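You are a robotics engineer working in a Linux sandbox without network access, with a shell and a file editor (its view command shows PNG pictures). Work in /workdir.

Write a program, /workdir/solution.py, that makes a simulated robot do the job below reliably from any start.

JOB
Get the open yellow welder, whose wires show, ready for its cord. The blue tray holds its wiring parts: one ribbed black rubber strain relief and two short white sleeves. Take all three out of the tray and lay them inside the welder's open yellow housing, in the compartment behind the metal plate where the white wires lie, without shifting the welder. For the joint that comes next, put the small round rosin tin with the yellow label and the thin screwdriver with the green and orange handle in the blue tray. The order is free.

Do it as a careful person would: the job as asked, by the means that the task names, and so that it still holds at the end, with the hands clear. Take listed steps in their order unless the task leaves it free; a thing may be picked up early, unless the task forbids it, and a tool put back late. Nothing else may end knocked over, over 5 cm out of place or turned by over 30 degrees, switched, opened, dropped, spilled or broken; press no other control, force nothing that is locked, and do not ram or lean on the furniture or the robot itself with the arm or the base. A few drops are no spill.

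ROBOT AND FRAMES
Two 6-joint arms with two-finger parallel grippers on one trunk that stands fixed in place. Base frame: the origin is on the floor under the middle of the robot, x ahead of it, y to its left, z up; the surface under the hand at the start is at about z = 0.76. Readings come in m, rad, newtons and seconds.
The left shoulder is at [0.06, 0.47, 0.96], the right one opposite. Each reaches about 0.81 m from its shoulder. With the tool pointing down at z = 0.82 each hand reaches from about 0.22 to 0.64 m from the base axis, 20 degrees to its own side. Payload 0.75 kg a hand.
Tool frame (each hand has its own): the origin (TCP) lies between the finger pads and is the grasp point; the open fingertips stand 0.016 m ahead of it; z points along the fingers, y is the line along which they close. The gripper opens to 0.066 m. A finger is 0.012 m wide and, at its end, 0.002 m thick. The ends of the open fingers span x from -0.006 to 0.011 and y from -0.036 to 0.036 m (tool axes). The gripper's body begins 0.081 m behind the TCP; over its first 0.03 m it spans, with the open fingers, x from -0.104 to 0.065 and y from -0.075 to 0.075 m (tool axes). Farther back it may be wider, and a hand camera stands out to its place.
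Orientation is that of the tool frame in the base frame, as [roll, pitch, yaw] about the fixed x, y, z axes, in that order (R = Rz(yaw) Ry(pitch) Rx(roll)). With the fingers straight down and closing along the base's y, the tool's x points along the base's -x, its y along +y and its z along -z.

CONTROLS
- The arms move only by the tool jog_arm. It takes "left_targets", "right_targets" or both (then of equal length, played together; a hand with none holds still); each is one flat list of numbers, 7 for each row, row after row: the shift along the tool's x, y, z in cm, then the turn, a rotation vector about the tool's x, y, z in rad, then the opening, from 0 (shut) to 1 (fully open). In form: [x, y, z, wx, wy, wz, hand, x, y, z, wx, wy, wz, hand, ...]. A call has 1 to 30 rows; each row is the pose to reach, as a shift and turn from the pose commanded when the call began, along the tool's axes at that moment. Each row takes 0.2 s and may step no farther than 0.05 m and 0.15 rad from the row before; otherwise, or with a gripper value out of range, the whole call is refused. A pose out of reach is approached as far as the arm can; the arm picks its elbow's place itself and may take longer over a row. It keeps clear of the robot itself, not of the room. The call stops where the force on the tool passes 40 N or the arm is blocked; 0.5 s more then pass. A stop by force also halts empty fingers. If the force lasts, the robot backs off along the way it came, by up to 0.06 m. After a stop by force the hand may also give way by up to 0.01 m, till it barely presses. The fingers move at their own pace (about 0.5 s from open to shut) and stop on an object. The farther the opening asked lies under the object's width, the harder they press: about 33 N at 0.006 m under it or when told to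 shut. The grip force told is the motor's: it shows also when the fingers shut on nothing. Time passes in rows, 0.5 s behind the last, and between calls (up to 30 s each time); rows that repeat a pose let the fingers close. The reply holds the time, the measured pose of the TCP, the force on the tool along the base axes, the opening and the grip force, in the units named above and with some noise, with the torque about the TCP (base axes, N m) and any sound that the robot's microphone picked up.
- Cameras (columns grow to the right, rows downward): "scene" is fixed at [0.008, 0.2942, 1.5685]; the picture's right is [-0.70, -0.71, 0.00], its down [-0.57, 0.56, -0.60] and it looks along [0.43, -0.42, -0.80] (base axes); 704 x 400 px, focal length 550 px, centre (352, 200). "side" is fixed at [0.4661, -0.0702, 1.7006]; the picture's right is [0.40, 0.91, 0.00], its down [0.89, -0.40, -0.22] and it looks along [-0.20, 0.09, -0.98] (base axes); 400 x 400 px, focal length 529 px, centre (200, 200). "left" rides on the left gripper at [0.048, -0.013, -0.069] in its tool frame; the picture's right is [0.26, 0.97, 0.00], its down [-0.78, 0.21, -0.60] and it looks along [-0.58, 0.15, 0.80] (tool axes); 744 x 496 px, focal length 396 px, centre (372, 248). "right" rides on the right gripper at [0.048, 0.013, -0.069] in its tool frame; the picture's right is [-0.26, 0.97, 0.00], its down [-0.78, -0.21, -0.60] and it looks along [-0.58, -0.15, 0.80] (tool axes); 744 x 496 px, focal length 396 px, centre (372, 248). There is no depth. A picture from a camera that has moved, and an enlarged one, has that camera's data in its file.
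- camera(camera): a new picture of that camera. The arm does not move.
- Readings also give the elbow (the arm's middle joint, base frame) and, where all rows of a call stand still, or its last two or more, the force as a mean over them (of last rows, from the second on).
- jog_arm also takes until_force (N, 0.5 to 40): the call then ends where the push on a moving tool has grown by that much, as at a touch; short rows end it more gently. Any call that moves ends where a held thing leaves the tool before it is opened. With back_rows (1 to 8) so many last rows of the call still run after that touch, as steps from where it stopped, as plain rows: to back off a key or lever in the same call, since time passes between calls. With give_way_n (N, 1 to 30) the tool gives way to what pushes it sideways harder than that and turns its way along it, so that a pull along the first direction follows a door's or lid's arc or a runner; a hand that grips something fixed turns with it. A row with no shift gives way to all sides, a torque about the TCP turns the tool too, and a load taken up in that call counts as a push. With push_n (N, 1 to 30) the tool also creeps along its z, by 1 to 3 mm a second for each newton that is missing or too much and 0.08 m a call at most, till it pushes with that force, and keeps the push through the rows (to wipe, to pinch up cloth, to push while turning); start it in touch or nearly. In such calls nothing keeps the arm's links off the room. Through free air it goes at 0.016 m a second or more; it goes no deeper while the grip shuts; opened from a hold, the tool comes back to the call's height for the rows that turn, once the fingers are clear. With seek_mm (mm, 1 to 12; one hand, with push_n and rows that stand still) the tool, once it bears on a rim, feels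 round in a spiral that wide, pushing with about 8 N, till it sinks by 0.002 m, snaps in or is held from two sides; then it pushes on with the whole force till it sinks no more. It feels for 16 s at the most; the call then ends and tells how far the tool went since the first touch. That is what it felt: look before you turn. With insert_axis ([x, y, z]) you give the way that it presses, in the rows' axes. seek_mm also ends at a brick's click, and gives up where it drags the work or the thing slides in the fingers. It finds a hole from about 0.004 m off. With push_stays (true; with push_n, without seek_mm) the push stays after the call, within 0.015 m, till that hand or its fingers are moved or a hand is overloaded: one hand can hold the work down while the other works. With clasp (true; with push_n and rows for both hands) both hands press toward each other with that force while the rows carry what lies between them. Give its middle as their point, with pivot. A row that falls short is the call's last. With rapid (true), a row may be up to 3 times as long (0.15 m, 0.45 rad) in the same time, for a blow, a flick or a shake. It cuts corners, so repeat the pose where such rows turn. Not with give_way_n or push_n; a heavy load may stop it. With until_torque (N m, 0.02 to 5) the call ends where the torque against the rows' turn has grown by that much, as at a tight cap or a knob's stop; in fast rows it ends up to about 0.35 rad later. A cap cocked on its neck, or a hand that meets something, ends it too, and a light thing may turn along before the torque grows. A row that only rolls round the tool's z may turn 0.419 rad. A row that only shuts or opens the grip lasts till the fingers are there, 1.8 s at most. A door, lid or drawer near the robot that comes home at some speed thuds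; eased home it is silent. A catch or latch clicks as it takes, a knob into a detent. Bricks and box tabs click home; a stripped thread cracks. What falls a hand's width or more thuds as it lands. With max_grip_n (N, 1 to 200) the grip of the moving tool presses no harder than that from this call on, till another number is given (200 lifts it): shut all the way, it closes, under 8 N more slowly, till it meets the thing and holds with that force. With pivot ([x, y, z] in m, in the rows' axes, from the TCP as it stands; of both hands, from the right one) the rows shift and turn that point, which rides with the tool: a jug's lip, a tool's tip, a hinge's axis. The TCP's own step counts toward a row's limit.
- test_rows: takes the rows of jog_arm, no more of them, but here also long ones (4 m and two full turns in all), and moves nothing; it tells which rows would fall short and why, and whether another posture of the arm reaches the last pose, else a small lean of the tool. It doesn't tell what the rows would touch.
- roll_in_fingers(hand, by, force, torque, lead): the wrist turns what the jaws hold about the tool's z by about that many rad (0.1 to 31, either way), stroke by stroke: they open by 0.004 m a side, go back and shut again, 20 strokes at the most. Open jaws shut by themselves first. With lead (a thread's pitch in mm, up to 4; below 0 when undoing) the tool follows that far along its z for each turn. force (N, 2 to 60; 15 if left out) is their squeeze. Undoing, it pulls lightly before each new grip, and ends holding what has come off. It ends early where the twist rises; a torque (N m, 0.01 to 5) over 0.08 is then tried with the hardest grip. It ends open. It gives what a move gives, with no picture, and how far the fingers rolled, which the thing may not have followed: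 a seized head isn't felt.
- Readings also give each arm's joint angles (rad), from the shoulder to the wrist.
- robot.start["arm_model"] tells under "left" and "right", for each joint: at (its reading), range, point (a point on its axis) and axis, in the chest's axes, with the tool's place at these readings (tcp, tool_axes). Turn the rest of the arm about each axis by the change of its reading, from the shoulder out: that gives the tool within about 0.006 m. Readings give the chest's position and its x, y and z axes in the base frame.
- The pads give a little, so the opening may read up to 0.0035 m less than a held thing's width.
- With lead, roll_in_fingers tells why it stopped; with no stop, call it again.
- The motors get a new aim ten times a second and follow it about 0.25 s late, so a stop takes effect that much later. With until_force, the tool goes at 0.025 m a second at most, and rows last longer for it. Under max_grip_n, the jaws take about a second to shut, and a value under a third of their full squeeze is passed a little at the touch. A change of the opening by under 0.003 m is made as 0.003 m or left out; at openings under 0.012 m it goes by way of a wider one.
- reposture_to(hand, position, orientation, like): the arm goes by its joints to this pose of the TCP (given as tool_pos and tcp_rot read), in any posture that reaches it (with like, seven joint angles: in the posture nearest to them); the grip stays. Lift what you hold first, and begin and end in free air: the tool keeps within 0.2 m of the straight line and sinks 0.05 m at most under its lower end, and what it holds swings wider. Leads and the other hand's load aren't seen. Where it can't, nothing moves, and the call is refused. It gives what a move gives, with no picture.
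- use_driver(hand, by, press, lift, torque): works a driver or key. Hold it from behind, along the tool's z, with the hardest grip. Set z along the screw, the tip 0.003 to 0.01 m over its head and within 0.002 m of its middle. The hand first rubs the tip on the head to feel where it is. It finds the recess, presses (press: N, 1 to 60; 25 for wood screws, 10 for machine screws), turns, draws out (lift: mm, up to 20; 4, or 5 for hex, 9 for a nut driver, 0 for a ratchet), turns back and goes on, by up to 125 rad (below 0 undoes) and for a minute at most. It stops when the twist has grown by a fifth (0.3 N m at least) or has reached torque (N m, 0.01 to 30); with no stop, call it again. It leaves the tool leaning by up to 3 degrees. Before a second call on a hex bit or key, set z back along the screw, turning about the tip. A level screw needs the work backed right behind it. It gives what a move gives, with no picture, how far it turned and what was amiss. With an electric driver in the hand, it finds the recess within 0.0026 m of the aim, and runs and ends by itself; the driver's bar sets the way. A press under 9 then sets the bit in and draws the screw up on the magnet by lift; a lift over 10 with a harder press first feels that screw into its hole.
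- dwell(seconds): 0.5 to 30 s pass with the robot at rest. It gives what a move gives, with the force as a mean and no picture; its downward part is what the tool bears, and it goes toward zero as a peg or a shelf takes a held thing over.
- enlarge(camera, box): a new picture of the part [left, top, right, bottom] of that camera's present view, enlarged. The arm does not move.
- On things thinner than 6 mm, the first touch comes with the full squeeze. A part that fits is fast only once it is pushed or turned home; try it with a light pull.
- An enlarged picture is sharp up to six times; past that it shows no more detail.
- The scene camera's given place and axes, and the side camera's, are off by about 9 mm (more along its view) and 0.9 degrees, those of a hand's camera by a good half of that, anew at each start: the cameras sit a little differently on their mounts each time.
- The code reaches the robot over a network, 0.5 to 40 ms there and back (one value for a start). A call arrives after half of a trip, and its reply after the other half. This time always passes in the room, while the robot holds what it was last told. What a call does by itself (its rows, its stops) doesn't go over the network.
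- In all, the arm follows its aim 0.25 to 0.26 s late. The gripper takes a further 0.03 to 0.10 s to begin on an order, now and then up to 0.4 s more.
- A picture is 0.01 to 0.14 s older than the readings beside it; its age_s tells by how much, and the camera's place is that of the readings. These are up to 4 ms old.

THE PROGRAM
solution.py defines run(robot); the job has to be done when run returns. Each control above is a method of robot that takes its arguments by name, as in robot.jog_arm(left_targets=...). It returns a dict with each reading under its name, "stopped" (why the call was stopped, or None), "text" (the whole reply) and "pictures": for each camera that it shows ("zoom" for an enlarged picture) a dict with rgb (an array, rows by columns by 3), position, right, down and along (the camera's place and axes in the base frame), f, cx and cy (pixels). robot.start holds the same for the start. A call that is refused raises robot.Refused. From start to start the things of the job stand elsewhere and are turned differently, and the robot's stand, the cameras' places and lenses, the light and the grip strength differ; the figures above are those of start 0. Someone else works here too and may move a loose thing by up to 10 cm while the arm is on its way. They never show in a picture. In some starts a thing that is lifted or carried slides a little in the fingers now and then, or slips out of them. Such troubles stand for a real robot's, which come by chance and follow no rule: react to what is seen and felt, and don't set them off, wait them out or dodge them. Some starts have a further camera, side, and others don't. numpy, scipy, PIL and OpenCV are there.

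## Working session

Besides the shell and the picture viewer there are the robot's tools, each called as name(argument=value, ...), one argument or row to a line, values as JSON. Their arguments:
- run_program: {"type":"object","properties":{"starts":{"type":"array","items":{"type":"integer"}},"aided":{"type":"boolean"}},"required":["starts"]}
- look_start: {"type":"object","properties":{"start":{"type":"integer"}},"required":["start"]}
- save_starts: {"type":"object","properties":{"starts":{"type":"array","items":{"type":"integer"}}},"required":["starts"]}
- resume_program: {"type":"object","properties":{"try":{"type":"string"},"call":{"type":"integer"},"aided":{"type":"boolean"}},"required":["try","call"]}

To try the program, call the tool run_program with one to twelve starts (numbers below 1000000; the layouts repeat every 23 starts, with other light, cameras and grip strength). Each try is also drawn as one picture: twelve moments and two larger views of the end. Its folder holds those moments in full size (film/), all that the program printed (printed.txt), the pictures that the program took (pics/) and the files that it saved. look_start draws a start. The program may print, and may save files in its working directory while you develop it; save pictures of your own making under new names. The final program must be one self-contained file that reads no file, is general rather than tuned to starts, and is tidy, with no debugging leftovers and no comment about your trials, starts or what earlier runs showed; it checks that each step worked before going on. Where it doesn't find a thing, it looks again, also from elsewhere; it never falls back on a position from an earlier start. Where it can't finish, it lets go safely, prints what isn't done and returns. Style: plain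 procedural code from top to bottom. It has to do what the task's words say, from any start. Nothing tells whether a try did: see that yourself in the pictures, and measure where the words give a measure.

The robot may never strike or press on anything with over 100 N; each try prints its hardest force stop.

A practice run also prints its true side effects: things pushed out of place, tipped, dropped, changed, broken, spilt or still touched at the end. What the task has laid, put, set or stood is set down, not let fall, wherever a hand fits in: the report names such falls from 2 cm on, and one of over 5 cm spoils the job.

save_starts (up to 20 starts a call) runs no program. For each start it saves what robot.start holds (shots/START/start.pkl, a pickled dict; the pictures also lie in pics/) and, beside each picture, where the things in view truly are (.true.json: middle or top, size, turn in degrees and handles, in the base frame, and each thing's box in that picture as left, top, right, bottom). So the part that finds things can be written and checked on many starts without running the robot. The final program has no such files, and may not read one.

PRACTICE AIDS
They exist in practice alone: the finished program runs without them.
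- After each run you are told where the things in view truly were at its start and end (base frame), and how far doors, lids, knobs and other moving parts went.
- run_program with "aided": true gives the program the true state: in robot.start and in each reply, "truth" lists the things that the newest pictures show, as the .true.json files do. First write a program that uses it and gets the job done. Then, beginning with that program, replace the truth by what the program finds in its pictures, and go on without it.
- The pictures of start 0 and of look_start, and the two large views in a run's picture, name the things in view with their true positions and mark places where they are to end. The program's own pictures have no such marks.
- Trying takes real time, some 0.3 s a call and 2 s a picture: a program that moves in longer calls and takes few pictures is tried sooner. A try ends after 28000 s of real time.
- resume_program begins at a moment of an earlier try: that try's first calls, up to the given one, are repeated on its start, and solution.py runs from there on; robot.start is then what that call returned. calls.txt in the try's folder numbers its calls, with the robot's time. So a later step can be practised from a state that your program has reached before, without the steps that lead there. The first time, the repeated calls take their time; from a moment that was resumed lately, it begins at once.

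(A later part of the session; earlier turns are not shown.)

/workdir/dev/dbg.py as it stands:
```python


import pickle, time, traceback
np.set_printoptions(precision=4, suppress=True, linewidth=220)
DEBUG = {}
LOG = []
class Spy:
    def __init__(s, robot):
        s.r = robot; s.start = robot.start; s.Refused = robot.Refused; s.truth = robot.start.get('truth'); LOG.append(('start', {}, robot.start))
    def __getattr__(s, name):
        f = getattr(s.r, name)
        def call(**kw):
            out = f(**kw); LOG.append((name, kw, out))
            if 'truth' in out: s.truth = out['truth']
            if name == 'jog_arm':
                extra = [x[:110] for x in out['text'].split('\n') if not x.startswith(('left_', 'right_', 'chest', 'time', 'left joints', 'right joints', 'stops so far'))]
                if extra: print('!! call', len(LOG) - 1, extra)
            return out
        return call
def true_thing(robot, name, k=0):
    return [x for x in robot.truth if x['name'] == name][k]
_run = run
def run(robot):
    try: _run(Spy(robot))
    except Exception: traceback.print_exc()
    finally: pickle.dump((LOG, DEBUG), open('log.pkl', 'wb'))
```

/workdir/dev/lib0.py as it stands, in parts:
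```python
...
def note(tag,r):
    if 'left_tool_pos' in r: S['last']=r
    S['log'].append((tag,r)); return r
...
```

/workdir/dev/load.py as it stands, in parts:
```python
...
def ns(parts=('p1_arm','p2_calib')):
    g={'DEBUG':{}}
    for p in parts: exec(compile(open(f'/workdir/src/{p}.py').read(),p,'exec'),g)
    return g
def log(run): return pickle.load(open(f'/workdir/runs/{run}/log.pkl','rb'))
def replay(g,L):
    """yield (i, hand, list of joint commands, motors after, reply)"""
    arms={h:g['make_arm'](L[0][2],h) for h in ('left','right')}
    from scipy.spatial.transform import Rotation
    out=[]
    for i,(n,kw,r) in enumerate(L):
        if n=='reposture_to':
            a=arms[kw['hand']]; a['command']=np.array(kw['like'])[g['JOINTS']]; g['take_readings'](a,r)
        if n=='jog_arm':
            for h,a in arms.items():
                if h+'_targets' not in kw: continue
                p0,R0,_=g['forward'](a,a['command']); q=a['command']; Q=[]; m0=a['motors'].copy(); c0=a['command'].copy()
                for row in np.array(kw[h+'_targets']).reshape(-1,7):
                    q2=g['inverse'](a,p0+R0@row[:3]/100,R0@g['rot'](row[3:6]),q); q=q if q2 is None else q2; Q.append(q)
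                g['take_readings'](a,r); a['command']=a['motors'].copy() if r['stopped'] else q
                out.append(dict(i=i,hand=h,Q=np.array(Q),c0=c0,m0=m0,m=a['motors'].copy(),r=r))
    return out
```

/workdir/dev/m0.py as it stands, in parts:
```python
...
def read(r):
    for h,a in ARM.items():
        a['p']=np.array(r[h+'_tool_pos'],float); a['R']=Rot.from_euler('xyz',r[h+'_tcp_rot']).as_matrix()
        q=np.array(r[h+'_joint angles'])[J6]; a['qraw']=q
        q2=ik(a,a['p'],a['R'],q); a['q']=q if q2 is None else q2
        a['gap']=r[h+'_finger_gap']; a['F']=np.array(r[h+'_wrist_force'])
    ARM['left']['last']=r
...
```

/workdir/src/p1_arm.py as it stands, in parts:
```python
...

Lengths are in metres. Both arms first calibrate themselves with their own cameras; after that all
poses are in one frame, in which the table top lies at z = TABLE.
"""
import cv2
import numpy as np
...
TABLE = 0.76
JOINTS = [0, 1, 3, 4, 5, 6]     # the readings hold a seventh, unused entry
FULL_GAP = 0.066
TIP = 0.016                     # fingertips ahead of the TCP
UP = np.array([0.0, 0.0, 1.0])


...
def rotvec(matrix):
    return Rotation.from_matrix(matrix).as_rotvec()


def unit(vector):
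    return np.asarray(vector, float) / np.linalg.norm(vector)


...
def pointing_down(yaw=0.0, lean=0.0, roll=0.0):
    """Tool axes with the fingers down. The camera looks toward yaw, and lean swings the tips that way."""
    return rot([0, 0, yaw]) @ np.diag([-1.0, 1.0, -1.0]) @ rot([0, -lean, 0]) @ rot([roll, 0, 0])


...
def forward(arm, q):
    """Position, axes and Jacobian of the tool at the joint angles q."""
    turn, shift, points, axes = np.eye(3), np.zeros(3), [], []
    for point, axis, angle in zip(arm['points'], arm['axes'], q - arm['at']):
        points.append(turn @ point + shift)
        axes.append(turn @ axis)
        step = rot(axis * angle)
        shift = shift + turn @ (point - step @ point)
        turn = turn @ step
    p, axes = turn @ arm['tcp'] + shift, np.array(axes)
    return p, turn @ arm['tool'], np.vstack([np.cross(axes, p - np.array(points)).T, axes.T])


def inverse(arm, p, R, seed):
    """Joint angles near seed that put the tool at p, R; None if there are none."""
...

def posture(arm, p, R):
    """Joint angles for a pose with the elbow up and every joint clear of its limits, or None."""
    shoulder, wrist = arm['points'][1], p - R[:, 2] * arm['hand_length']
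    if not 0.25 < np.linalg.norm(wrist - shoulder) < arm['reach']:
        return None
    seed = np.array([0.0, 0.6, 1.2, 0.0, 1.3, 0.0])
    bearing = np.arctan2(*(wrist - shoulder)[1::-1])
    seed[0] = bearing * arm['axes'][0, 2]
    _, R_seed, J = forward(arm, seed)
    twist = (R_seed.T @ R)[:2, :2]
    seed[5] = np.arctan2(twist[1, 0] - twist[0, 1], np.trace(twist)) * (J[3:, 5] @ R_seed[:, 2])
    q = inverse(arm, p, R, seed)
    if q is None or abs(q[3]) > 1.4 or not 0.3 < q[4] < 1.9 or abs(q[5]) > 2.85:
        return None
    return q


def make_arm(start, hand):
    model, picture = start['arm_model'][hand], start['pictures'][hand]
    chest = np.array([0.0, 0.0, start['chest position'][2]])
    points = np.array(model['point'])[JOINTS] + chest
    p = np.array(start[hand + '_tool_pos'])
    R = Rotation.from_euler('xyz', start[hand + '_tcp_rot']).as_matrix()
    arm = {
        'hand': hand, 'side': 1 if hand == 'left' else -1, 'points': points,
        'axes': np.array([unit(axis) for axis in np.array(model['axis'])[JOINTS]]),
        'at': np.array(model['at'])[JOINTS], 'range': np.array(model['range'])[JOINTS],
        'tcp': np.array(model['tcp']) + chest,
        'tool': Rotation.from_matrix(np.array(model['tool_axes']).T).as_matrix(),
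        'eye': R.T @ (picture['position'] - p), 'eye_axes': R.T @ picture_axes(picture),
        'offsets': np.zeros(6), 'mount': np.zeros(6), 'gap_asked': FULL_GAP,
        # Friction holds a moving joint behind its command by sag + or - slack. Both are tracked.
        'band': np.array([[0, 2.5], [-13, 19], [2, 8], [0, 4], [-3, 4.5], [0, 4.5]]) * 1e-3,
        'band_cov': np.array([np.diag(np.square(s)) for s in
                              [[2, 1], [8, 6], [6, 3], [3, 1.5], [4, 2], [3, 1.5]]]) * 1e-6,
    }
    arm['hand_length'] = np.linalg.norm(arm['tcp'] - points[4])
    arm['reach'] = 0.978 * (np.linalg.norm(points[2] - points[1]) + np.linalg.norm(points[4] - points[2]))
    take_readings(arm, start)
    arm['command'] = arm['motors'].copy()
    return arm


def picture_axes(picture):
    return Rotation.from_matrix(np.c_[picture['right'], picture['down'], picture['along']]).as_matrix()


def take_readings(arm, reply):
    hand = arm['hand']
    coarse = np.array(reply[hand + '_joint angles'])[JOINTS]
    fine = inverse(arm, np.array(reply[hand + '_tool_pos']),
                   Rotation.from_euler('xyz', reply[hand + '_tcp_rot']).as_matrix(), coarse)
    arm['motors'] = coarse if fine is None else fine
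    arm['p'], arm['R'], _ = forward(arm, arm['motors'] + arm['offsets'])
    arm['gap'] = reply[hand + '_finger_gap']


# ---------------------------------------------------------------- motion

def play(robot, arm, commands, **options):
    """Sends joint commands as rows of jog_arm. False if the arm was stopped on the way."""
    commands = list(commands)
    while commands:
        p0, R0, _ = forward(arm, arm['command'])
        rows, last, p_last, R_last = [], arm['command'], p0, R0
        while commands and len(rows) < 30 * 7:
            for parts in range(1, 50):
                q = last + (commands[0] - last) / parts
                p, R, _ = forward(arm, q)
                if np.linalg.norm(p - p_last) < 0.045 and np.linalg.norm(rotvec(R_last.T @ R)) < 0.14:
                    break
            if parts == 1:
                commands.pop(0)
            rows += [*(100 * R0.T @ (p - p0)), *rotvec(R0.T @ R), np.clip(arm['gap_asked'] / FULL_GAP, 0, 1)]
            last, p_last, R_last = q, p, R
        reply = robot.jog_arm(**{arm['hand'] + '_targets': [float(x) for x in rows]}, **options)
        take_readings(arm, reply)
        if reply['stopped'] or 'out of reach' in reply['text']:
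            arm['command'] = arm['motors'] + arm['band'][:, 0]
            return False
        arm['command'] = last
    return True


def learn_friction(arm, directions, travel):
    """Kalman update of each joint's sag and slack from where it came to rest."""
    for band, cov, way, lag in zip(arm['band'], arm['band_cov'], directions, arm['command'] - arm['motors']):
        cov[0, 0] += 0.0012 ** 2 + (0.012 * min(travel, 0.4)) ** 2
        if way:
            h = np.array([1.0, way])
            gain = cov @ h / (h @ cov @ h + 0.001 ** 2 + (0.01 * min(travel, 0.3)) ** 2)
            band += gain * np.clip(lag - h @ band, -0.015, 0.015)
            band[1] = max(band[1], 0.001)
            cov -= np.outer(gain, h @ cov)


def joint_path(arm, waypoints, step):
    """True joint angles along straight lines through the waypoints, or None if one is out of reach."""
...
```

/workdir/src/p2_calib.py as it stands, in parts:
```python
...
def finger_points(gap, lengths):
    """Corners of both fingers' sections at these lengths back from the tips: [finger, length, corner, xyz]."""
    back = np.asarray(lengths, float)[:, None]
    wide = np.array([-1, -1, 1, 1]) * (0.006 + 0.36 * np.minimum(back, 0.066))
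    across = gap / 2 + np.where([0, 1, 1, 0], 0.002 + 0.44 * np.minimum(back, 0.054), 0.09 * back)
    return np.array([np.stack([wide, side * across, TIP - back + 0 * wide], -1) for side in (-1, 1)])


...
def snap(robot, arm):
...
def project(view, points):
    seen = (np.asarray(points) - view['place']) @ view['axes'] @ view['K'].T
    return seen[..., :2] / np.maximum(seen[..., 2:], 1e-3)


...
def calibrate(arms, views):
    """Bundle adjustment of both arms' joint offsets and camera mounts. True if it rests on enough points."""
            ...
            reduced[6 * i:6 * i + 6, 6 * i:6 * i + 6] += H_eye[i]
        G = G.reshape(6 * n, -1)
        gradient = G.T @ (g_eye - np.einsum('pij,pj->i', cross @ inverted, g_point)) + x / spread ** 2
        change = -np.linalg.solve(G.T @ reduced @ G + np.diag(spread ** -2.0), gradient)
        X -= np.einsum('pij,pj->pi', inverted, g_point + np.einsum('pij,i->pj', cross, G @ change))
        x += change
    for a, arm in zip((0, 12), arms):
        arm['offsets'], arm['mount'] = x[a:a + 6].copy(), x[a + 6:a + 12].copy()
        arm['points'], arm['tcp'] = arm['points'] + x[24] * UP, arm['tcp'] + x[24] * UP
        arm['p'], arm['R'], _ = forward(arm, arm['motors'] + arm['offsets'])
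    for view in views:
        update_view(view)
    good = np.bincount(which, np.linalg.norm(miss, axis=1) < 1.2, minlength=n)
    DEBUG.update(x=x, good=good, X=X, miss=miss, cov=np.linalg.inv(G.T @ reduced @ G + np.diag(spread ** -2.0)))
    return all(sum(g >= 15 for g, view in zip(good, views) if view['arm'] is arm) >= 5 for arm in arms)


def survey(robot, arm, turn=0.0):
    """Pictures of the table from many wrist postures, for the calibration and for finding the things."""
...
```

run_program(
  starts=[2],
  aided=true,
)

```text
start 2: the program ran to its end; ended at 105 s after 139 calls; force stops 0; side effects: none; picture: runs/009_start2/film.png
truly, at the start (base frame, m): spare strain relief middle [0.32, 0.03, 0.772], turned -90.0 degrees; open welder middle [0.423, 0.113, 0.786], turned -90.0 degrees; insulating sleeve middle [0.32, 0.06, 0.766], turned 0.0 degrees; insulating sleeve middle [0.32, 0.085, 0.766], turned 0.0 degrees; rosin tin middle [0.34, 0.19, 0.77], turned -90.0 degrees; parts tray middle [0.315, 0.059, 0.772], turned -90.0 degrees; small screwdriver middle [0.448, -0.192, 0.766], turned 28.0 degrees; rosin tin lid middle [0.34, 0.19, 0.779], turned -90.0 degrees; heater plate middle [0.597, -0.159, 0.771], turned -92.0 degrees; short screw middle [0.585, 0.16, 0.762], turned 20.0 degrees; housing cover middle [0.648, 0.194, 0.808], turned -86.0 degrees; heater plate middle [0.666, -0.177, 0.771], turned -91.0 degrees; closed welder middle [0.644, 0.268, 0.786], turned -86.0 degrees; short screw middle [0.61, 0.44, 0.762], turned 160.0 degrees; short screw middle [0.58, -0.405, 0.762], turned -70.0 degrees
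truly, at the end (base frame, m): spare strain relief middle [0.32, 0.03, 0.772], turned -90.0 degrees; open welder middle [0.423, 0.113, 0.786], turned -90.0 degrees; insulating sleeve middle [0.32, 0.06, 0.766], turned 0.0 degrees; insulating sleeve middle [0.32, 0.085, 0.766], turned 0.0 degrees; rosin tin middle [0.34, 0.19, 0.77], turned -90.0 degrees; parts tray middle [0.315, 0.059, 0.772], turned -90.0 degrees; small screwdriver middle [0.448, -0.192, 0.766], turned 28.0 degrees; rosin tin lid middle [0.34, 0.19, 0.779], turned -90.0 degrees; short screw middle [0.585, 0.16, 0.762], turned 20.0 degrees; heater plate middle [0.597, -0.159, 0.771], turned -92.0 degrees; housing cover middle [0.648, 0.194, 0.808], turned -86.0 degrees; housing cover middle [0.717, 0.028, 0.773], turned -82.0 degrees; heater plate middle [0.666, -0.177, 0.771], turned -91.0 degrees; closed welder middle [0.644, 0.268, 0.786], turned -86.0 degrees; short screw middle [0.765, -0.015, 0.762], turned -15.0 degrees; heater plate middle [0.734, -0.136, 0.771], turned -88.0 degrees
lag [  5.   2. -11.  -9.   4.  11.]
null [[0, 0, 0, 0, 0, 0], [0, 0, 0, 0, 0, 0], [0, 0, 0, 0, 0, 0], [0, 0, 0, 0, 0, 0]]
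[2, 4, 6, 8, 10, 12, 14, 16, 18, 20, 18, 16, 14, 12, 10, 8, 6, 4, 2, 0, -2, -4, -6, -8, 0]
5 [3, 3, 3, 20, 20, 20, 20, 20, 28, 30, 30, 30, 22, 22, 22, 22, 17, 17, 17, 15, 13, 13, 7, 4, 7] others range [5, 5, 1, 6, 3, 27]
3 [-9, -8, -8, -9, 3, 3, 3, 3, 3, 3, 3, 3, 3, 3, 3, 3, 4, 1, -3, -3, -3, -11, -11, -11, -11] others range [2, 5, 4, 15, 6, 12]
4 [3, 9, 9, 9, 9, 9, 9, 9, 9, 27, 25, 25, 25, 16, 16, 16, 16, 16, 15, 4, 5, 4, 4, 4, 4] others range [2, 2, 3, 5, 24, 5]
0 [5, 5, 7, 10, 13, 15, 17, 19, 20, 23, 23, 23, 22, 20, 17, 16, 13, 12, 10, 9, 5, 4, 1, 0, 2] others range [23, 1, 4, 4, 9, 7]
2 [-3, -4, 5, 7, 9, 11, 14, 26, 34, 33, 33, 31, 26, 21, 20, 20, 10, 3, 3, 2, -8, -12, -17, -17, -8] others range [3, 2, 51, 7, 13, 7]
1 [[4, 9, -5, -10, 8, 13], [4, 7, -6, -7, 9, 10]]
1 [[4, 7, -5, -8, 8, 14], [4, 8, -6, -5, 3, 5]]
4 [[3, 7, -5, -3, 7, 2], [4, 7, -6, -9, 7, 8]]
4 [[4, 5, -7, -4, 9, 5], [4, 4, -5, -8, 8, 8]]
```

```bash
cd /workdir && python3 - <<'EOF'
import sys; sys.path.insert(0,'dev')
from load import *
g=ns()
L,D=log('009_start2')
E=replay(g,L)
b=E[0]['Q'][-1]
for e in E[5+75:5+100]:
    c=np.array(e['r']['left_joint angles'])[g['JOINTS']]
    print(((e['Q'][-1]-b)*1e3).round(1),'lag coarse',((e['Q'][-1]-c)*1e3).round().astype(int),'fine',((e['Q'][-1]-e['m'])*1e3).round().astype(int), ((g['forward'](g['make_arm'](L[0][2],'left'),e['Q'][-1])[0]-e['r']['left_tool_pos'])*1e3).round(1),e['r']['left_wrist_force'],e['r']['time'])
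EOF
```

```text
[ 2. -0. -0.  0.  0. -0.] lag coarse [ 2 -8 -9 -2  1  4] fine [ 2 -9 -8 -3  1  4] [ 1.4 -3.4  7. ] [-4.0, 5.8, 2.8] 61.6
[ 4. -0. -0.  0.  0. -0.] lag coarse [ 4 -8 -9 -2  1  4] fine [ 4 -9 -8 -3  1  4] [ 0.6 -4.   7. ] [-1.0, 3.6, 3.7] 62.3
[ 6. -0. -0.  0.  0. -0.] lag coarse [ 4 -8 -9 -2  1  0] fine [ 4 -9 -8 -3  0  1] [ 0.7 -3.9  6.9] [0.4, -0.4, 3.4] 63.0
[ 8. -0.  0.  0.  0. -0.] lag coarse [ 2 -8 -9 -2  1 -3] fine [ 3 -9 -6 -2 -1 -2] [ 0.9 -3.6  6.8] [-1.5, 3.2, 2.5] 63.7
[10. -0.  0.  0.  0. -0.] lag coarse [ 1 -8 -9 -2 -4  2] fine [ 2 -9 -7 -3 -6  3] [ 2.  -4.1  7.1] [-6.8, 12.3, 0.5] 64.4
[12. -0.  0.  0.  0.  0.] lag coarse [ 3 -8 -9 -2 -4  2] fine [ 3 -9 -8 -3 -5  4] [ 1.8 -4.3  7.1] [-7.9, 12.4, 0.1] 65.1
[14. -0.  0.  0.  0.  0.] lag coarse [ 1 -8 -9  0 -4 -2] fine [ 2 -9 -7 -3 -6  1] [ 1.8 -4.1  7.2] [-7.6, 11.9, 1.1] 65.8
[16. -0.  0.  0.  0.  0.] lag coarse [ 3 -8 -9 -2 -6  4] fine [ 2 -9 -7  0 -5  0] [ 1.5 -4.5  7.2] [-5.5, 8.2, 1.5] 66.5
[18. -0.  0.  0.  0.  0.] lag coarse [ 4 -8 -9 -2 -6  4] fine [ 4 -9 -8 -3 -4  4] [ 1.4 -4.7  7.5] [-2.5, 3.6, 2.9] 67.3
[20.  -0.1  0.   0.   0.   0. ] lag coarse [ 2 -8 -9 -2 -6  4] fine [ 3 -9 -9 -3 -4  4] [ 1.8 -4.5  7.4] [-6.8, 10.1, 1.8] 68.0
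[18.  -0.1  0.   0.   0.   0. ] lag coarse [ 0 -8 -9 -2 -4  4] fine [ 1 -9 -8 -3 -4  4] [ 2.7 -3.8  7.4] [-7.1, 10.5, 1.6] 68.7
[16.  -0.1  0.  -0.   0.   0. ] lag coarse [-2 -8 -9 -2 -6  4] fine [-1 -9 -8 -3 -4  4] [ 3.5 -3.2  7.4] [-5.7, 7.5, 2.3] 69.4
[14.  -0.1  0.1 -0.   0.   0. ] lag coarse [-2 -8 -9 -3 -4  5] fine [-3 -9 -7 -1 -6  2] [ 3.8 -2.7  7.2] [-8.8, 11.5, 2.4] 70.1
[12.  -0.1  0.1 -0.   0.   0. ] lag coarse [-2 -8 -9 -3 -6  4] fine [-2 -9 -8 -3 -4  4] [ 3.8 -2.8  7.4] [-6.0, 7.1, 2.1] 70.8
[10.  -0.1  0.1 -0.   0.   0. ] lag coarse [-3 -8 -9 -3 -6  4] fine [-2 -8 -9 -3 -3  3] [ 3.8 -3.   7.4] [-5.5, 8.2, 2.0] 71.5
[ 8.  -0.1  0.1 -0.   0.   0. ] lag coarse [-3 -8 -9 -3 -6  4] fine [-2 -9 -7 -3 -5  4] [ 3.8 -2.7  7.3] [-6.2, 7.5, 3.5] 72.2
[ 6.  -0.1  0.1 -0.   0.   0. ] lag coarse [-1 -8 -7 -3 -6  5] fine [-2 -8 -8 -4 -5  5] [ 3.8 -2.9  7.2] [-5.4, 7.0, 2.2] 73.0
[ 4.  -0.1  0.1 -0.  -0.   0. ] lag coarse [-3 -8 -7 -3 -6  4] fine [-3 -9 -8 -3 -5  2] [ 4.1 -2.6  7.2] [-6.6, 8.6, 0.1] 73.7
[ 2.  -0.1  0.1 -0.  -0.   0. ] lag coarse [-2 -8 -7 -3 -6  4] fine [-2 -9 -8 -3 -5  4] [ 3.9 -2.8  7.2] [-3.2, 2.9, 2.1] 74.4
[ 0.  -0.1  0.1 -0.  -0.   0. ] lag coarse [-4 -8 -7 -3 -6  4] fine [-3 -9 -8 -3 -5  3] [ 4.3 -2.5  7.2] [-6.7, 7.8, 1.1] 75.1
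[-2.  -0.1  0.1 -0.  -0.   0. ] lag coarse [-2 -8 -7 -3 -6  5] fine [-2 -9 -8 -4 -5  4] [ 3.8 -2.8  7.3] [-7.6, 8.6, 2.1] 75.8
[-4.  -0.1  0.1 -0.  -0.   0. ] lag coarse [-3 -8 -7 -3 -6  2] fine [-3 -9 -7 -3 -5  2] [ 4.1 -2.5  7.3] [-5.6, 7.1, 1.6] 76.5
[-6.  -0.1  0.1 -0.  -0.   0. ] lag coarse [-3 -8 -7 -3 -6  2] fine [-2 -9 -8 -3 -5  3] [ 3.8 -2.9  7.3] [-8.9, 10.7, 2.3] 77.2
[-8.  -0.1  0.1 -0.  -0.   0. ] lag coarse [-1 -8 -7 -3 -6  2] fine [-2 -9 -8 -2 -5  0] [ 3.8 -2.9  7.2] [-5.8, 6.9, 3.1] 77.9
[ 0.  -0.1  0.1 -0.  -0.   0. ] lag coarse [ 3 -8 -7 -3 -6  4] fine [  3 -10  -6  -4  -8   3] [ 1.7 -4.5  7.3] [-6.7, 9.8, 2.1] 78.7
```

```bash
cd /workdir && cat > dev/t1.py <<'EOF'
import sys; sys.path.insert(0,'dev')
from load import *
globals().update(ns())
rows=[]
for s in (1,2,5,7):
    L,D=log(f'008_start{s}'); tiles=[]
    for v in (D['close'][0],D['close'][2]):
        P=finger_points(v['gap'],[0.0])[:,0]
        for f in P:
            u=project(v,v['p']+f@v['R'].T); c=u.mean(0).round().astype(int); h=40; Z=3
            t=cv2.resize(v['rgb'][c[1]-h:c[1]+h,c[0]-h:c[0]+h],None,fx=Z,fy=Z,interpolation=cv2.INTER_CUBIC)
            t=(255*(t/255)**0.6).astype(np.uint8)
            for w in u: cv2.circle(t,tuple(((w-c+h+0.5)*Z).round().astype(int).tolist()),2,(255,0,0),-1)
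            tiles.append(t)
    rows.append(np.hstack(tiles))
cv2.imwrite('view/a.png',np.vstack(rows)[...,::-1])
EOF
python3 dev/t1.py
```

```text
(no output)
```

View /workdir/view/a.png

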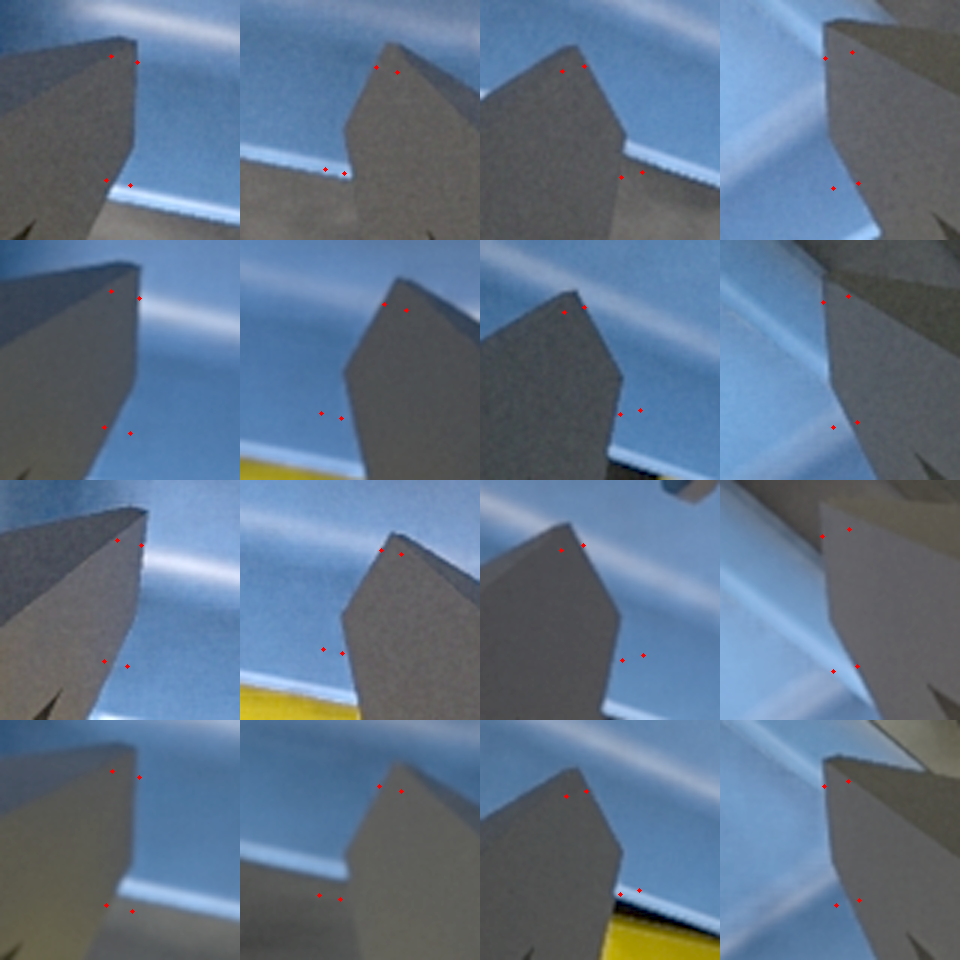

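```bash
cd /workdir && cat > dev/t1.py <<'EOF'
import sys; sys.path.insert(0,'dev')
from load import *
globals().update(ns())
L,D=log('008_start5'); tiles=[]
for v in (D['close'][0],D['close'][2]):
    im=(255*(v['rgb']/255)**0.5).astype(np.uint8)
    P=finger_points(v['gap'],np.arange(0,0.066,0.006))+[0.0028,0,0]
    for w in project(v,v['p']+P.reshape(-1,3)@v['R'].T): cv2.circle(im,tuple(w.round().astype(int).tolist()),1,(255,0,0),-1)
    tiles.append(im[100:])
cv2.imwrite('view/a.png',np.vstack(tiles)[...,::-1])
EOF
python3 dev/t1.py
```

```text
(no output)
```

View /workdir/view/a.png

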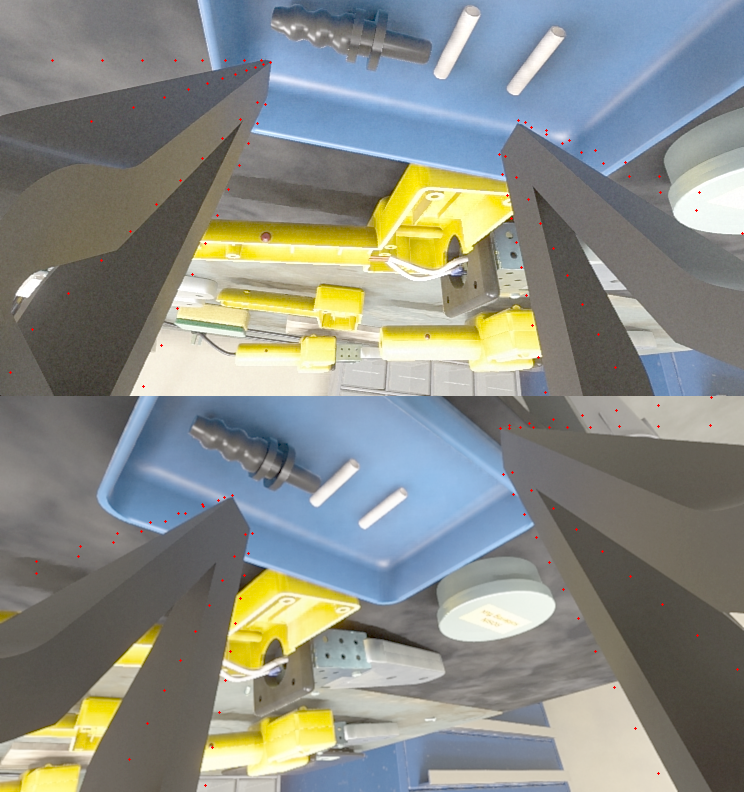

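```bash
cd /workdir && cat > dev/t2.py <<'EOF'
import sys; sys.path.insert(0,'dev')
from load import *
globals().update(ns())
from scipy.optimize import minimize
from scipy.ndimage import map_coordinates, gaussian_filter
data=[]
for s in (1,2,5,7):
    L,D=log(f'008_start{s}')
    for h in ('left','right'):
        V=[v for v in D['views'] if v['arm']['hand']==h]
        G=[]
        for v in V:
            g=np.sqrt(cv2.GaussianBlur(v['rgb'].astype(np.float32),(0,0),1.0).mean(2))
            G.append(np.hypot(cv2.Sobel(g,-1,1,0),cv2.Sobel(g,-1,0,1)))
        data.append((V[0],np.minimum(np.median(G,0),2)))
b=np.linspace(0.003,0.04,30)
def pts(x0,sx,y0,sy,side,gap): return np.c_[x0+sx*b,side*(gap/2+y0+sy*b),TIP-b]
def score(x0,sx,y0,sy,sig):
    t=0
    for v,G in data:
        for side in (-1,1):
            u=project(v,v['p']+pts(x0,sx,y0,sy,side,v['gap'])@v['R'].T)
            t+=map_coordinates(G,u.T[::-1],order=1).mean()
    return t/16
for name,x0,y0,sxs,sys_ in [('+x outer',0.0085,0.002,np.arange(0.1,0.5,0.02),np.arange(0.1,0.6,0.02)),('-x inner',-0.003,0,np.arange(-0.6,-0.1,0.02),np.arange(-0.04,0.2,0.02)),('+x inner',0.0085,0,np.arange(0.1,0.5,0.02),np.arange(-0.04,0.2,0.02))]:
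    S=np.array([[score(x0,sx,y0,sy,0) for sy in sys_] for sx in sxs]); i,j=np.unravel_index(S.argmax(),S.shape)
    r=minimize(lambda z:-score(z[0]*0.01,z[1],z[2]*0.01,z[3],0),[x0*100,sxs[i],y0*100,sys_[j]],method='Nelder-Mead',options=dict(initial_simplex=np.array([x0*100,sxs[i],y0*100,sys_[j]])+np.vstack([np.zeros(4),np.eye(4)*0.04])))
    print(name,sxs[i],sys_[j],S.max().round(2),r.x,round(-r.fun,2))
EOF
python3 dev/t2.py
```

```text
+x outer 0.18000000000000002 0.4800000000000001 1.56 [0.8015 0.1922 0.2823 0.4699] 1.61
-x inner -0.31999999999999973 0.1 1.81 [-0.2112 -0.3588  0.0079  0.1021] 1.94
+x inner 0.3400000000000001 0.18 1.09 [0.818  0.1869 0.2417 0.4824] 1.61
```

```bash
cd /workdir && python3 - <<'EOF'
s=open('src/p1_arm.py').read()
s=s.replace("""Lengths are in metres. Both arms first calibrate themselves with their own cameras; after that all
poses are in one frame, in which the table top lies at z = TABLE.
""","""Lengths are in metres. Both arms first calibrate themselves with their own cameras; after that all
poses are in one frame, in which the table top lies at z = TABLE. A tool pose (p, R) is the point
between the fingertips and the tool's axes.
""")
s=s.replace("TIP = 0.016                     # fingertips ahead of the TCP","TIP = np.array([0.003, 0.0, 0.016])     # between the fingertips, from the TCP")
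s=s.replace("JOINTS = [0, 1, 3, 4, 5, 6]     # the","JOINTS = [0, 1, 3, 4, 5, 6]             # the")
s=s.replace("turn @ arm['tcp'] + shift","turn @ arm['tip'] + shift")
s=s.replace("shoulder, wrist = arm['points'][1], p - R[:, 2] * arm['hand_length']\n    if not 0.25 < np.linalg.norm(wrist - shoulder) < arm['reach']:",
"shoulder, wrist = arm['points'][1], p + R @ arm['wrist']\n    if not 0.4 < stretch(arm, p, R) < MAX_STRETCH:")
s=s.replace("def posture(arm, p, R):",'''def stretch(arm, p, R):
    """How far the wrist is from the shoulder, as a share of the straight arm's length."""
    return np.linalg.norm(p + R @ arm['wrist'] - arm['points'][1], axis=-1) / arm['length']


def posture(arm, p, R):''')
s=s.replace("UP = np.array([0.0, 0.0, 1.0])","UP = np.array([0.0, 0.0, 1.0])\nMAX_STRETCH = 0.95                      # in a straighter arm the joints' friction reads as an overload")
i=s.index("def make_arm"); j=s.index("def picture_axes")
s=s[:i]+'''def make_arm(start, hand):
    model, picture = start['arm_model'][hand], start['pictures'][hand]
    chest = np.array([0.0, 0.0, start['chest position'][2]])
    points = np.array(model['point'])[JOINTS] + chest
    tool = Rotation.from_matrix(np.array(model['tool_axes']).T).as_matrix()
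    tip = np.array(model['tcp']) + chest + tool @ TIP
    p, R = read_pose(start, hand)
    arm = {
        'hand': hand, 'side': 1 if hand == 'left' else -1, 'points': points, 'tip': tip, 'tool': tool,
        'axes': np.array([unit(axis) for axis in np.array(model['axis'])[JOINTS]]),
        'at': np.array(model['at'])[JOINTS], 'range': np.array(model['range'])[JOINTS],
        'wrist': tool.T @ (points[4] - tip),
        'length': np.linalg.norm(points[2] - points[1]) + np.linalg.norm(points[4] - points[2]),
        'eye': R.T @ (picture['position'] - p), 'eye_axes': R.T @ picture_axes(picture),
        'offsets': np.zeros(6), 'mount': np.zeros(6), 'gap_asked': FULL_GAP,
        # Friction holds a moving joint behind its command by sag + or - slack. Both are tracked.
        'band': np.array([[0, 2.5], [-13, 19], [2, 8], [0, 3], [-3, 3], [0, 3]]) * 1e-3,
        'band_cov': np.array([np.diag(np.square(s)) for s in
                              [[1.5, 1], [8, 5], [6, 2], [2, 1], [3, 1], [2, 1]]]) * 1e-6,
    }
    take_readings(arm, start)
    arm['command'] = arm['motors'].copy()
    return arm


def read_pose(reply, hand):
    R = Rotation.from_euler('xyz', reply[hand + '_tcp_rot']).as_matrix()
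    return reply[hand + '_tool_pos'] + R @ TIP, R


'''+s[j:]
s=s.replace("""    fine = inverse(arm, np.array(reply[hand + '_tool_pos']),
                   Rotation.from_euler('xyz', reply[hand + '_tcp_rot']).as_matrix(), coarse)""","""    fine = inverse(arm, *read_pose(reply, hand), coarse)""")
i=s.index("# ---------------------------------------------------------------- motion")
s=s[:i]+'''# ---------------------------------------------------------------- motion

def play(robot, arm, commands, **options):
    """Sends joint commands as rows of jog_arm. False if the arm was stopped on the way."""
    commands = list(commands)
    while commands:
        p0, R0, _ = forward(arm, arm['command'])
        rows, last, p_last, R_last = [], arm['command'], p0, R0
        while commands and len(rows) < 30 * 7:
            for parts in range(1, 50):
                q = last + (commands[0] - last) / parts
                p, R, _ = forward(arm, q)
                if np.linalg.norm(p - p_last) < 0.045 and np.linalg.norm(rotvec(R_last.T @ R)) < 0.14:
                    break
            if parts == 1:
                commands.pop(0)
            shift = R0.T @ (p - R @ TIP - p0) + TIP
            rows += [*(100 * shift), *rotvec(R0.T @ R), np.clip(arm['gap_asked'] / FULL_GAP, 0, 1)]
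            last, p_last, R_last = q, p, R
        reply = robot.jog_arm(**{arm['hand'] + '_targets': [float(x) for x in rows]}, **options)
        take_readings(arm, reply)
        if reply['stopped'] or 'out of reach' in reply['text']:
            arm['command'] = arm['motors'].copy()
            arm['band_cov'][:, 0, 0] += 0.006 ** 2
            return False
        arm['command'] = last
    return True


def learn_friction(arm, directions, travel):
    """Kalman update of each joint's sag and slack from where it came to rest."""
    drifts, noises = [0.002, 0.015, 0.015, 0.004, 0.004, 0.004], [0.0012, 0.002, 0.003, 0.004, 0.004, 0.004]
    lags = arm['command'] - arm['motors']
    for band, cov, way, lag, drift, noise in zip(arm['band'], arm['band_cov'], directions, lags, drifts, noises):
        cov[0, 0] += drift ** 2 * (0.005 + min(travel, 0.4) ** 2)
        if way:
            h = np.array([1.0, way])
            gain = cov @ h / (h @ cov @ h + noise ** 2)
            band += gain * np.clip(lag - h @ band, -0.012, 0.012)
            band[1] = max(band[1], 0.001)
            cov -= np.outer(gain, h @ cov)


def follow(robot, arm, path, free):
    """Follows true joint angles, leading each joint by its friction. Only free moves teach the friction."""
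    lead, commands, directions = arm['command'] - arm['motors'], [], np.zeros(6)
    for before, after in zip(path, path[1:]):
        turning = np.abs(after - before) > 0.0007
        directions = np.where(turning, np.sign(after - before), directions)
        needed = np.where(turning, arm['band'][:, 0] + directions * arm['band'][:, 1], lead)
        needed[3:] = np.where(turning, needed, arm['band'][:, 0])[3:]
        if np.abs(needed - lead).max() > 0.012 and (not commands or np.abs(after - before).max() < 0.04):
            commands += [before - arm['offsets'] + lead + share * (needed - lead) for share in (0.5, 0.8)]
        lead = needed
        commands.append(after - arm['offsets'] + lead)
    arrived = play(robot, arm, commands + commands[-1:])
    if arrived and free:
        learn_friction(arm, directions, np.abs(path[-1] - path[0]).max())
    return arrived


def joint_path(arm, waypoints, step):
    """True joint angles along straight lines through the waypoints, or None if one is out of reach."""
    path, p0 = [arm['motors'] + arm['offsets']], arm['p']
    for p, R in waypoints:
        q0, q1 = path[-1], posture(arm, p, R)
        if q1 is None:
            q1 = inverse(arm, p, R, q0)
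            if q1 is None or q1[2] < 0.45:
                return None
        count = int(max(1, np.ceil(np.linalg.norm(p - p0) / step), np.ceil(np.abs(q1 - q0).max() / 0.11)))
        for share in np.arange(1, count + 1) / count:
            blend = q0 + (q1 - q0) * share
            q = inverse(arm, p0 + (p - p0) * share, forward(arm, blend)[1], blend)
            path.append(blend if q is None or q[2] < 0.45 else q)
        p0 = p
    return path


def move(robot, arm, waypoints, step=0.03, free=True):
    """Moves the tool along straight lines through (p, R) waypoints, going on once after a stop."""
    path = joint_path(arm, waypoints, step)
    if path is None:
        return False
    if follow(robot, arm, path, free):
        return True
    here = arm['motors'] + arm['offsets']
    nearest = np.argmin(np.linalg.norm(np.array(path) - here, axis=1))
    return follow(robot, arm, [here] + path[min(nearest + 1, len(path) - 1):], free)


def shift(robot, arm, p, step=0.006, free=True):
    """Brings the fingertips to a near point with the three large joints, as the wrist's joints stick and slip."""
    for _ in range(2):
        path, p0 = [arm['motors'] + arm['offsets']], arm['p']
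        count = int(np.linalg.norm(p - p0) / step) + 1
        for share in np.arange(1, count + 1) / count:
            q = path[-1].copy()
            for _ in range(3):
                p_now, _, J = forward(arm, q)
                q[:3] += np.linalg.solve(J[:3, :3], p0 + (p - p0) * share - p_now)
            path.append(q)
        if follow(robot, arm, path, free):
            return True
    return False


def home_in(robot, arm, p, drop=0.003, tries=3):
    """Corrects the fingertips' place over p in free air, sinking a little each time so the shoulder keeps its way."""
    for _ in range(tries):
        if np.linalg.norm((arm['p'] - p)[:2]) < 0.0012:
            break
        shift(robot, arm, np.r_[p[:2], max(p[2], arm['p'][2] - drop)])


def set_gap(robot, arm, gap, **options):
    arm['gap_asked'] = gap
    return play(robot, arm, [arm['command']] * 3, **options)


def reposture(robot, arm, p, R):
    """Goes to a pose in free air by its absolute value, which also tells where the command stands."""
    q = posture(arm, p, R) - arm['offsets']
    p_read, R_read, _ = forward(arm, q)
    reply = robot.reposture_to(hand=arm['hand'], position=(p_read - R_read @ TIP).tolist(),
                               orientation=Rotation.from_matrix(R_read).as_euler('xyz').tolist(),
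                               like=np.insert(q, 2, 0.0).tolist())
    take_readings(arm, reply)
    arm['command'] = q


def rest_pose(arm):
    return np.array([0.32, 0.33 * arm['side'], 1.0]), pointing_down(-0.4 * arm['side'])
'''
open('src/p1_arm.py','w').write(s)
s=open('src/p2_calib.py').read()
s=s.replace("""    wide = np.array([-1, -1, 1, 1]) * (0.006 + 0.36 * np.minimum(back, 0.066))
    across = gap / 2 + np.where([0, 1, 1, 0], 0.002 + 0.44 * np.minimum(back, 0.054), 0.09 * back)
    return np.array([np.stack([wide, side * across, TIP - back + 0 * wide], -1) for side in (-1, 1)])""",
"""    wide = np.where([0, 0, 1, 1], 0.0057 + 0.19 * back, -0.0057 - 0.36 * back)
    across = gap / 2 + np.where([0, 1, 1, 0], 0.0026 + 0.47 * np.minimum(back, 0.054), 0.1 * back)
    return np.array([np.stack([wide, side * across, 0 * wide - back], -1) for side in (-1, 1)])""")
s=s.replace("arm['points'], arm['tcp'] = arm['points'] + x[24] * UP, arm['tcp'] + x[24] * UP","arm['points'], arm['tip'] = arm['points'] + x[24] * UP, arm['tip'] + x[24] * UP")
open('src/p2_calib.py','w').write(s)
EOF
cat > dev/e7.py <<'EOF'
def setup(robot):
    arms=[make_arm(robot.start,h) for h in ('left','right')]
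    for a in arms: reposture(robot,a,*rest_pose(a))
    views=[]
    for a in arms: views+=survey(robot,a)
    ok=calibrate(arms,views); x=DEBUG['x']
    print(ok,len(views),DEBUG['good'],(x[24]*1e3).round(1))
    DEBUG['views']=views; DEBUG['arms']=arms
    return arms
def mm(x): return (np.array(x)*1e3).round(1).tolist()
def tell(robot,a,*names):
    DEBUG.setdefault('close',[]).append(snap(robot,a))
    print('   ',[(t['name'][:9],mm(t['centre']),round(t['yaw']),round(t.get('tilt',0))) for t in robot.truth if t['name'] in names])
def come(robot,a,p,R,h=0.02):
    z=max(a['p'][2],0.84)
    move(robot,a,[(np.r_[a['p'][:2],z],a['R']),(np.r_[p[:2],max(z,p[2]+h+0.03)],R),(p+UP*(h+0.012),R)])
    e0=a['p']-p; shift(robot,a,p+UP*(h+0.006)); e1=a['p']-p; home_in(robot,a,p+UP*h)
    print('  come',mm(e0[:2]),mm(e1[:2]),mm(a['p']-p),'stretch',round(stretch(a,p,R),3))
def probe(robot,a,p,R,top=0.815):
    come(robot,a,np.r_[p[:2],top],R,0.0); z=a['p'][2]; out=[]
    while z>p[2]:
        z=a['p'][2]-0.004; z0=a['p'][2]; shift(robot,a,np.r_[p[:2],z],free=False); out.append(round(a['p'][2]*1e3,1))
        if a['p'][2]>z0-0.001 and len(out)>1 and out[-2]-out[-1]<1 and (len(out)<3 or out[-3]-out[-2]<2): break
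    print('  probe',mm(p[:2]),out,mm(a['p']-p)[:2])
def run(robot):
    arms=setup(robot); a=arms[0]; robot.camera(camera='scene')
    w=np.array(true_thing(robot,'open welder')['centre']); w[2]=0
    S=[np.array(true_thing(robot,'insulating sleeve',k)['centre']) for k in (0,1)]
    set_gap(robot,a,0.0)
    R=pointing_down(-0.3,0.2)
    for x,y in [(0.45,0.088),(0.435,0.086),(0.40,0.085),(0.465,0.082)]:
        probe(robot,a,w+[x-0.423,y-0.113,0.755],R)
    probe(robot,a,np.array([0.29,0.05,0.755]),pointing_down(0,0),0.79)
    probe(robot,a,np.array([0.40,-0.03,0.75]),pointing_down(0,0.2),0.785)
    tell(robot,a,'open welder')
    for k,(x,y,z) in enumerate([(0.45,0.085,0.803),(0.432,0.085,0.785)]):
        set_gap(robot,a,0.018)
        robot.camera(camera='scene')
        S=[np.array(t['centre']) for t in robot.truth if t['name']=='insulating sleeve' and t['centre'][0]<0.36] or S
        p=max(S,key=lambda s:s[1]).copy(); p[2]=0.7635; R=pointing_down(0,0.0)
        come(robot,a,p,R); tell(robot,a,'insulating sleeve')
        shift(robot,a,p,free=False); print('  at',mm(a['p']-p),a['gap'])
        set_gap(robot,a,0.0); print('  shut',mm(a['p']-p),a['gap'])
        shift(robot,a,p+UP*0.03,free=False); tell(robot,a,'insulating sleeve'); print(mm(a['p']),a['gap'])
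        p=w+[x-0.423,y-0.113,z]; R=pointing_down(0,0.2)
        come(robot,a,p,R,0.812-z); shift(robot,a,p,free=False); print('  at',mm(a['p']-p),a['gap']); tell(robot,a,'insulating sleeve')
        set_gap(robot,a,0.013); print(a['gap']); shift(robot,a,np.r_[p[:2],0.83]); tell(robot,a,'insulating sleeve','open welder')
    move(robot,a,[(a['p']+UP*0.1,a['R']),rest_pose(a)])
EOF
cat src/p1_arm.py src/p2_calib.py dev/e7.py dev/dbg.py > solution.py; python3 -c "
import sys; sys.path.insert(0,'dev')
from load import *
globals().update(ns())
L,D=log('009_start2'); a=make_arm(L[0][2],'left'); print(a['p'],a['wrist'],a['eye'],a['length'],posture(a,*rest_pose(a)))
print([ (stretch(a,np.array([x,y,0.77]),pointing_down(-0.3,0.2)).round(3)) for x,y in [(0.45,0.088),(0.465,0.082)]])
"
```

```text
[0.3594 0.2098 1.0311] [-0.0031 -0.     -0.2157] [ 0.0443 -0.0127 -0.0844] 0.6058159880252818 [ 0.493  -0.1873  1.9259  0.0001  1.4037  0.0921]
[np.float64(0.844), np.float64(0.868)]
```

run_program(
  starts=[2],
  aided=true,
)

```text
start 2: the program ran to its end; ended at 200 s after 147 calls; force stops 0; side effects: none; picture: runs/010_start2/film.png
truly, at the start (base frame, m): spare strain relief middle [0.32, 0.03, 0.772], turned -90.0 degrees; open welder middle [0.423, 0.113, 0.786], turned -90.0 degrees; insulating sleeve middle [0.32, 0.06, 0.766], turned 0.0 degrees; insulating sleeve middle [0.32, 0.085, 0.766], turned 0.0 degrees; rosin tin middle [0.34, 0.19, 0.77], turned -90.0 degrees; parts tray middle [0.315, 0.059, 0.772], turned -90.0 degrees; small screwdriver middle [0.448, -0.192, 0.766], turned 28.0 degrees; rosin tin lid middle [0.34, 0.19, 0.779], turned -90.0 degrees; heater plate middle [0.597, -0.159, 0.771], turned -92.0 degrees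; short screw middle [0.585, 0.16, 0.762], turned 20.0 degrees; housing cover middle [0.648, 0.194, 0.808], turned -86.0 degrees; heater plate middle [0.666, -0.177, 0.771], turned -91.0 degrees; closed welder middle [0.644, 0.268, 0.786], turned -86.0 degrees; short screw middle [0.61, 0.44, 0.762], turned 160.0 degrees; short screw middle [0.58, -0.405, 0.762], turned -70.0 degrees
truly, at the end (base frame, m): spare strain relief middle [0.325, 0.039, 0.771], turned -90.0 degrees; open welder middle [0.422, 0.114, 0.786], turned -88.0 degrees; insulating sleeve middle [0.431, 0.085, 0.774], turned -6.0 degrees; insulating sleeve middle [0.447, 0.098, 0.772], turned 67.0 degrees; rosin tin middle [0.34, 0.19, 0.77], turned -90.0 degrees; parts tray middle [0.316, 0.07, 0.772], turned -89.0 degrees; small screwdriver middle [0.448, -0.192, 0.766], turned 28.0 degrees; rosin tin lid middle [0.34, 0.19, 0.779], turned -90.0 degrees; short screw middle [0.58, -0.405, 0.762], turned -70.0 degrees; housing cover middle [0.648, 0.194, 0.808], turned -86.0 degrees; heater plate middle [0.597, -0.159, 0.771], turned -92.0 degrees; long-nose pliers middle [0.664, -0.367, 0.766], turned -35.0 degrees; closed welder middle [0.644, 0.268, 0.786], turned -86.0 degrees; pliers handle middle [0.66, -0.33, 0.766], turned to 0.0 degrees (shut 0.0, open 28.0)
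truly, parts that move: pliers handle turns from 0 (shut) to 28 (open) degrees: 0 at the start, 0 to 0 on the way, 0 at the end
0.3, -0.5] [-0.3, -0.5, 6.6] stretch 0.801
  probe [400.0, 85.0] [np.float64(817.0), np.float64(813.0), np.float64(809.2), np.float64(805.4), np.float64(802.0), np.float64(798.5), np.float64(795.0), np.float64(791.7), np.float64(788.1), np.float64(784.5), np.float64(781.0), np.float64(777.4), np.float64(776.6), np.float64(776.5)] [0.3, -1.3]
  come [-0.0, 2.6] [-0.7, 0.8] [-0.7, 0.8, 4.6] stretch 0.875
  probe [465.0, 82.0] [np.float64(814.8), np.float64(810.1), np.float64(805.3), np.float64(800.6), np.float64(794.9), np.float64(791.9), np.float64(789.4), np.float64(788.4), np.float64(787.6)] [1.8, -1.1]
  come [1.9, -0.7] [0.6, 0.6] [0.6, 0.6, 5.9] stretch 0.797
  probe [290.0, 50.0] [np.float64(792.9), np.float64(789.0), np.float64(785.5), np.float64(783.0), np.float64(781.3), np.float64(779.4), np.float64(776.8), np.float64(774.0), np.float64(772.2), np.float64(770.1), np.float64(767.5), np.float64(766.1), np.float64(765.9)] [0.3, -0.3]
  come [-0.2, -0.5] [0.5, 0.4] [0.5, 0.4, 8.7] stretch 0.965
  probe [400.0, -30.0] [np.float64(790.0), np.float64(788.6), np.float64(788.8)] [0.8, -2.3]
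    [('open weld', [420.0, 115.0, 786.0], -89, 7)]
  come [-0.1, 2.1] [-1.1, -0.2] [-1.1, -0.2, 25.3] stretch 0.769
    [('insulatin', [320.0, 61.0, 766.0], 0, 22), ('insulatin', [320.0, 86.0, 766.0], 0, 22)]
  at [-0.1, -1.8, 2.7] 0.018
  shut [0.4, -2.8, 2.7] 0.0029
    [('insulatin', [321.0, 68.0, 766.0], -1, 22), ('insulatin', [320.0, 87.0, 794.0], 1, 17)]
[320.3, 86.8, 793.8] 0.0029
  come [-0.2, -0.8] [0.1, -0.9] [0.1, -0.9, 15.8] stretch 0.864
  at [0.0, 1.0, -1.2] 0.0032
    [('insulatin', [321.0, 68.0, 766.0], -1, 22), ('insulatin', [449.0, 87.0, 801.0], 1, 19)]
0.013
    [('open weld', [420.0, 115.0, 786.0], -89, 7), ('insulatin', [321.0, 68.0, 766.0], -1, 22), ('insulatin', [450.0, 88.0, 798.0], 0, 36)]
  come [-1.9, -0.7] [1.1, 0.8] [0.1, 0.8, 23.5] stretch 0.795
    [('insulatin', [321.0, 68.0, 766.0], -1, 22), ('insulatin', [450.0, 88.0, 798.0], 0, 36)]
  at [0.3, 0.7, 3.2] 0.0177
  shut [0.8, -0.5, 2.5] 0.0029
    [('insulatin', [321.0, 69.0, 794.0], 0, 8), ('insulatin', [450.0, 87.0, 798.0], 0, 24)]
[321.5, 67.8, 793.8] 0.0032
  come [1.5, 1.0] [-0.1, 2.2] [1.0, 0.3, 28.7] stretch 0.842
  at [-2.0, -0.1, -0.8] 0.0029
    [('insulatin', [429.0, 86.0, 784.0], 0, 15), ('insulatin', [446.0, 98.0, 772.0], 70, 45)]
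0.013
    [('open weld', [422.0, 114.0, 786.0], -88, 7), ('insulatin', [431.0, 85.0, 774.0], -6, 22), ('insulatin', [447.0, 98.0, 772.0], 67, 25)]
```

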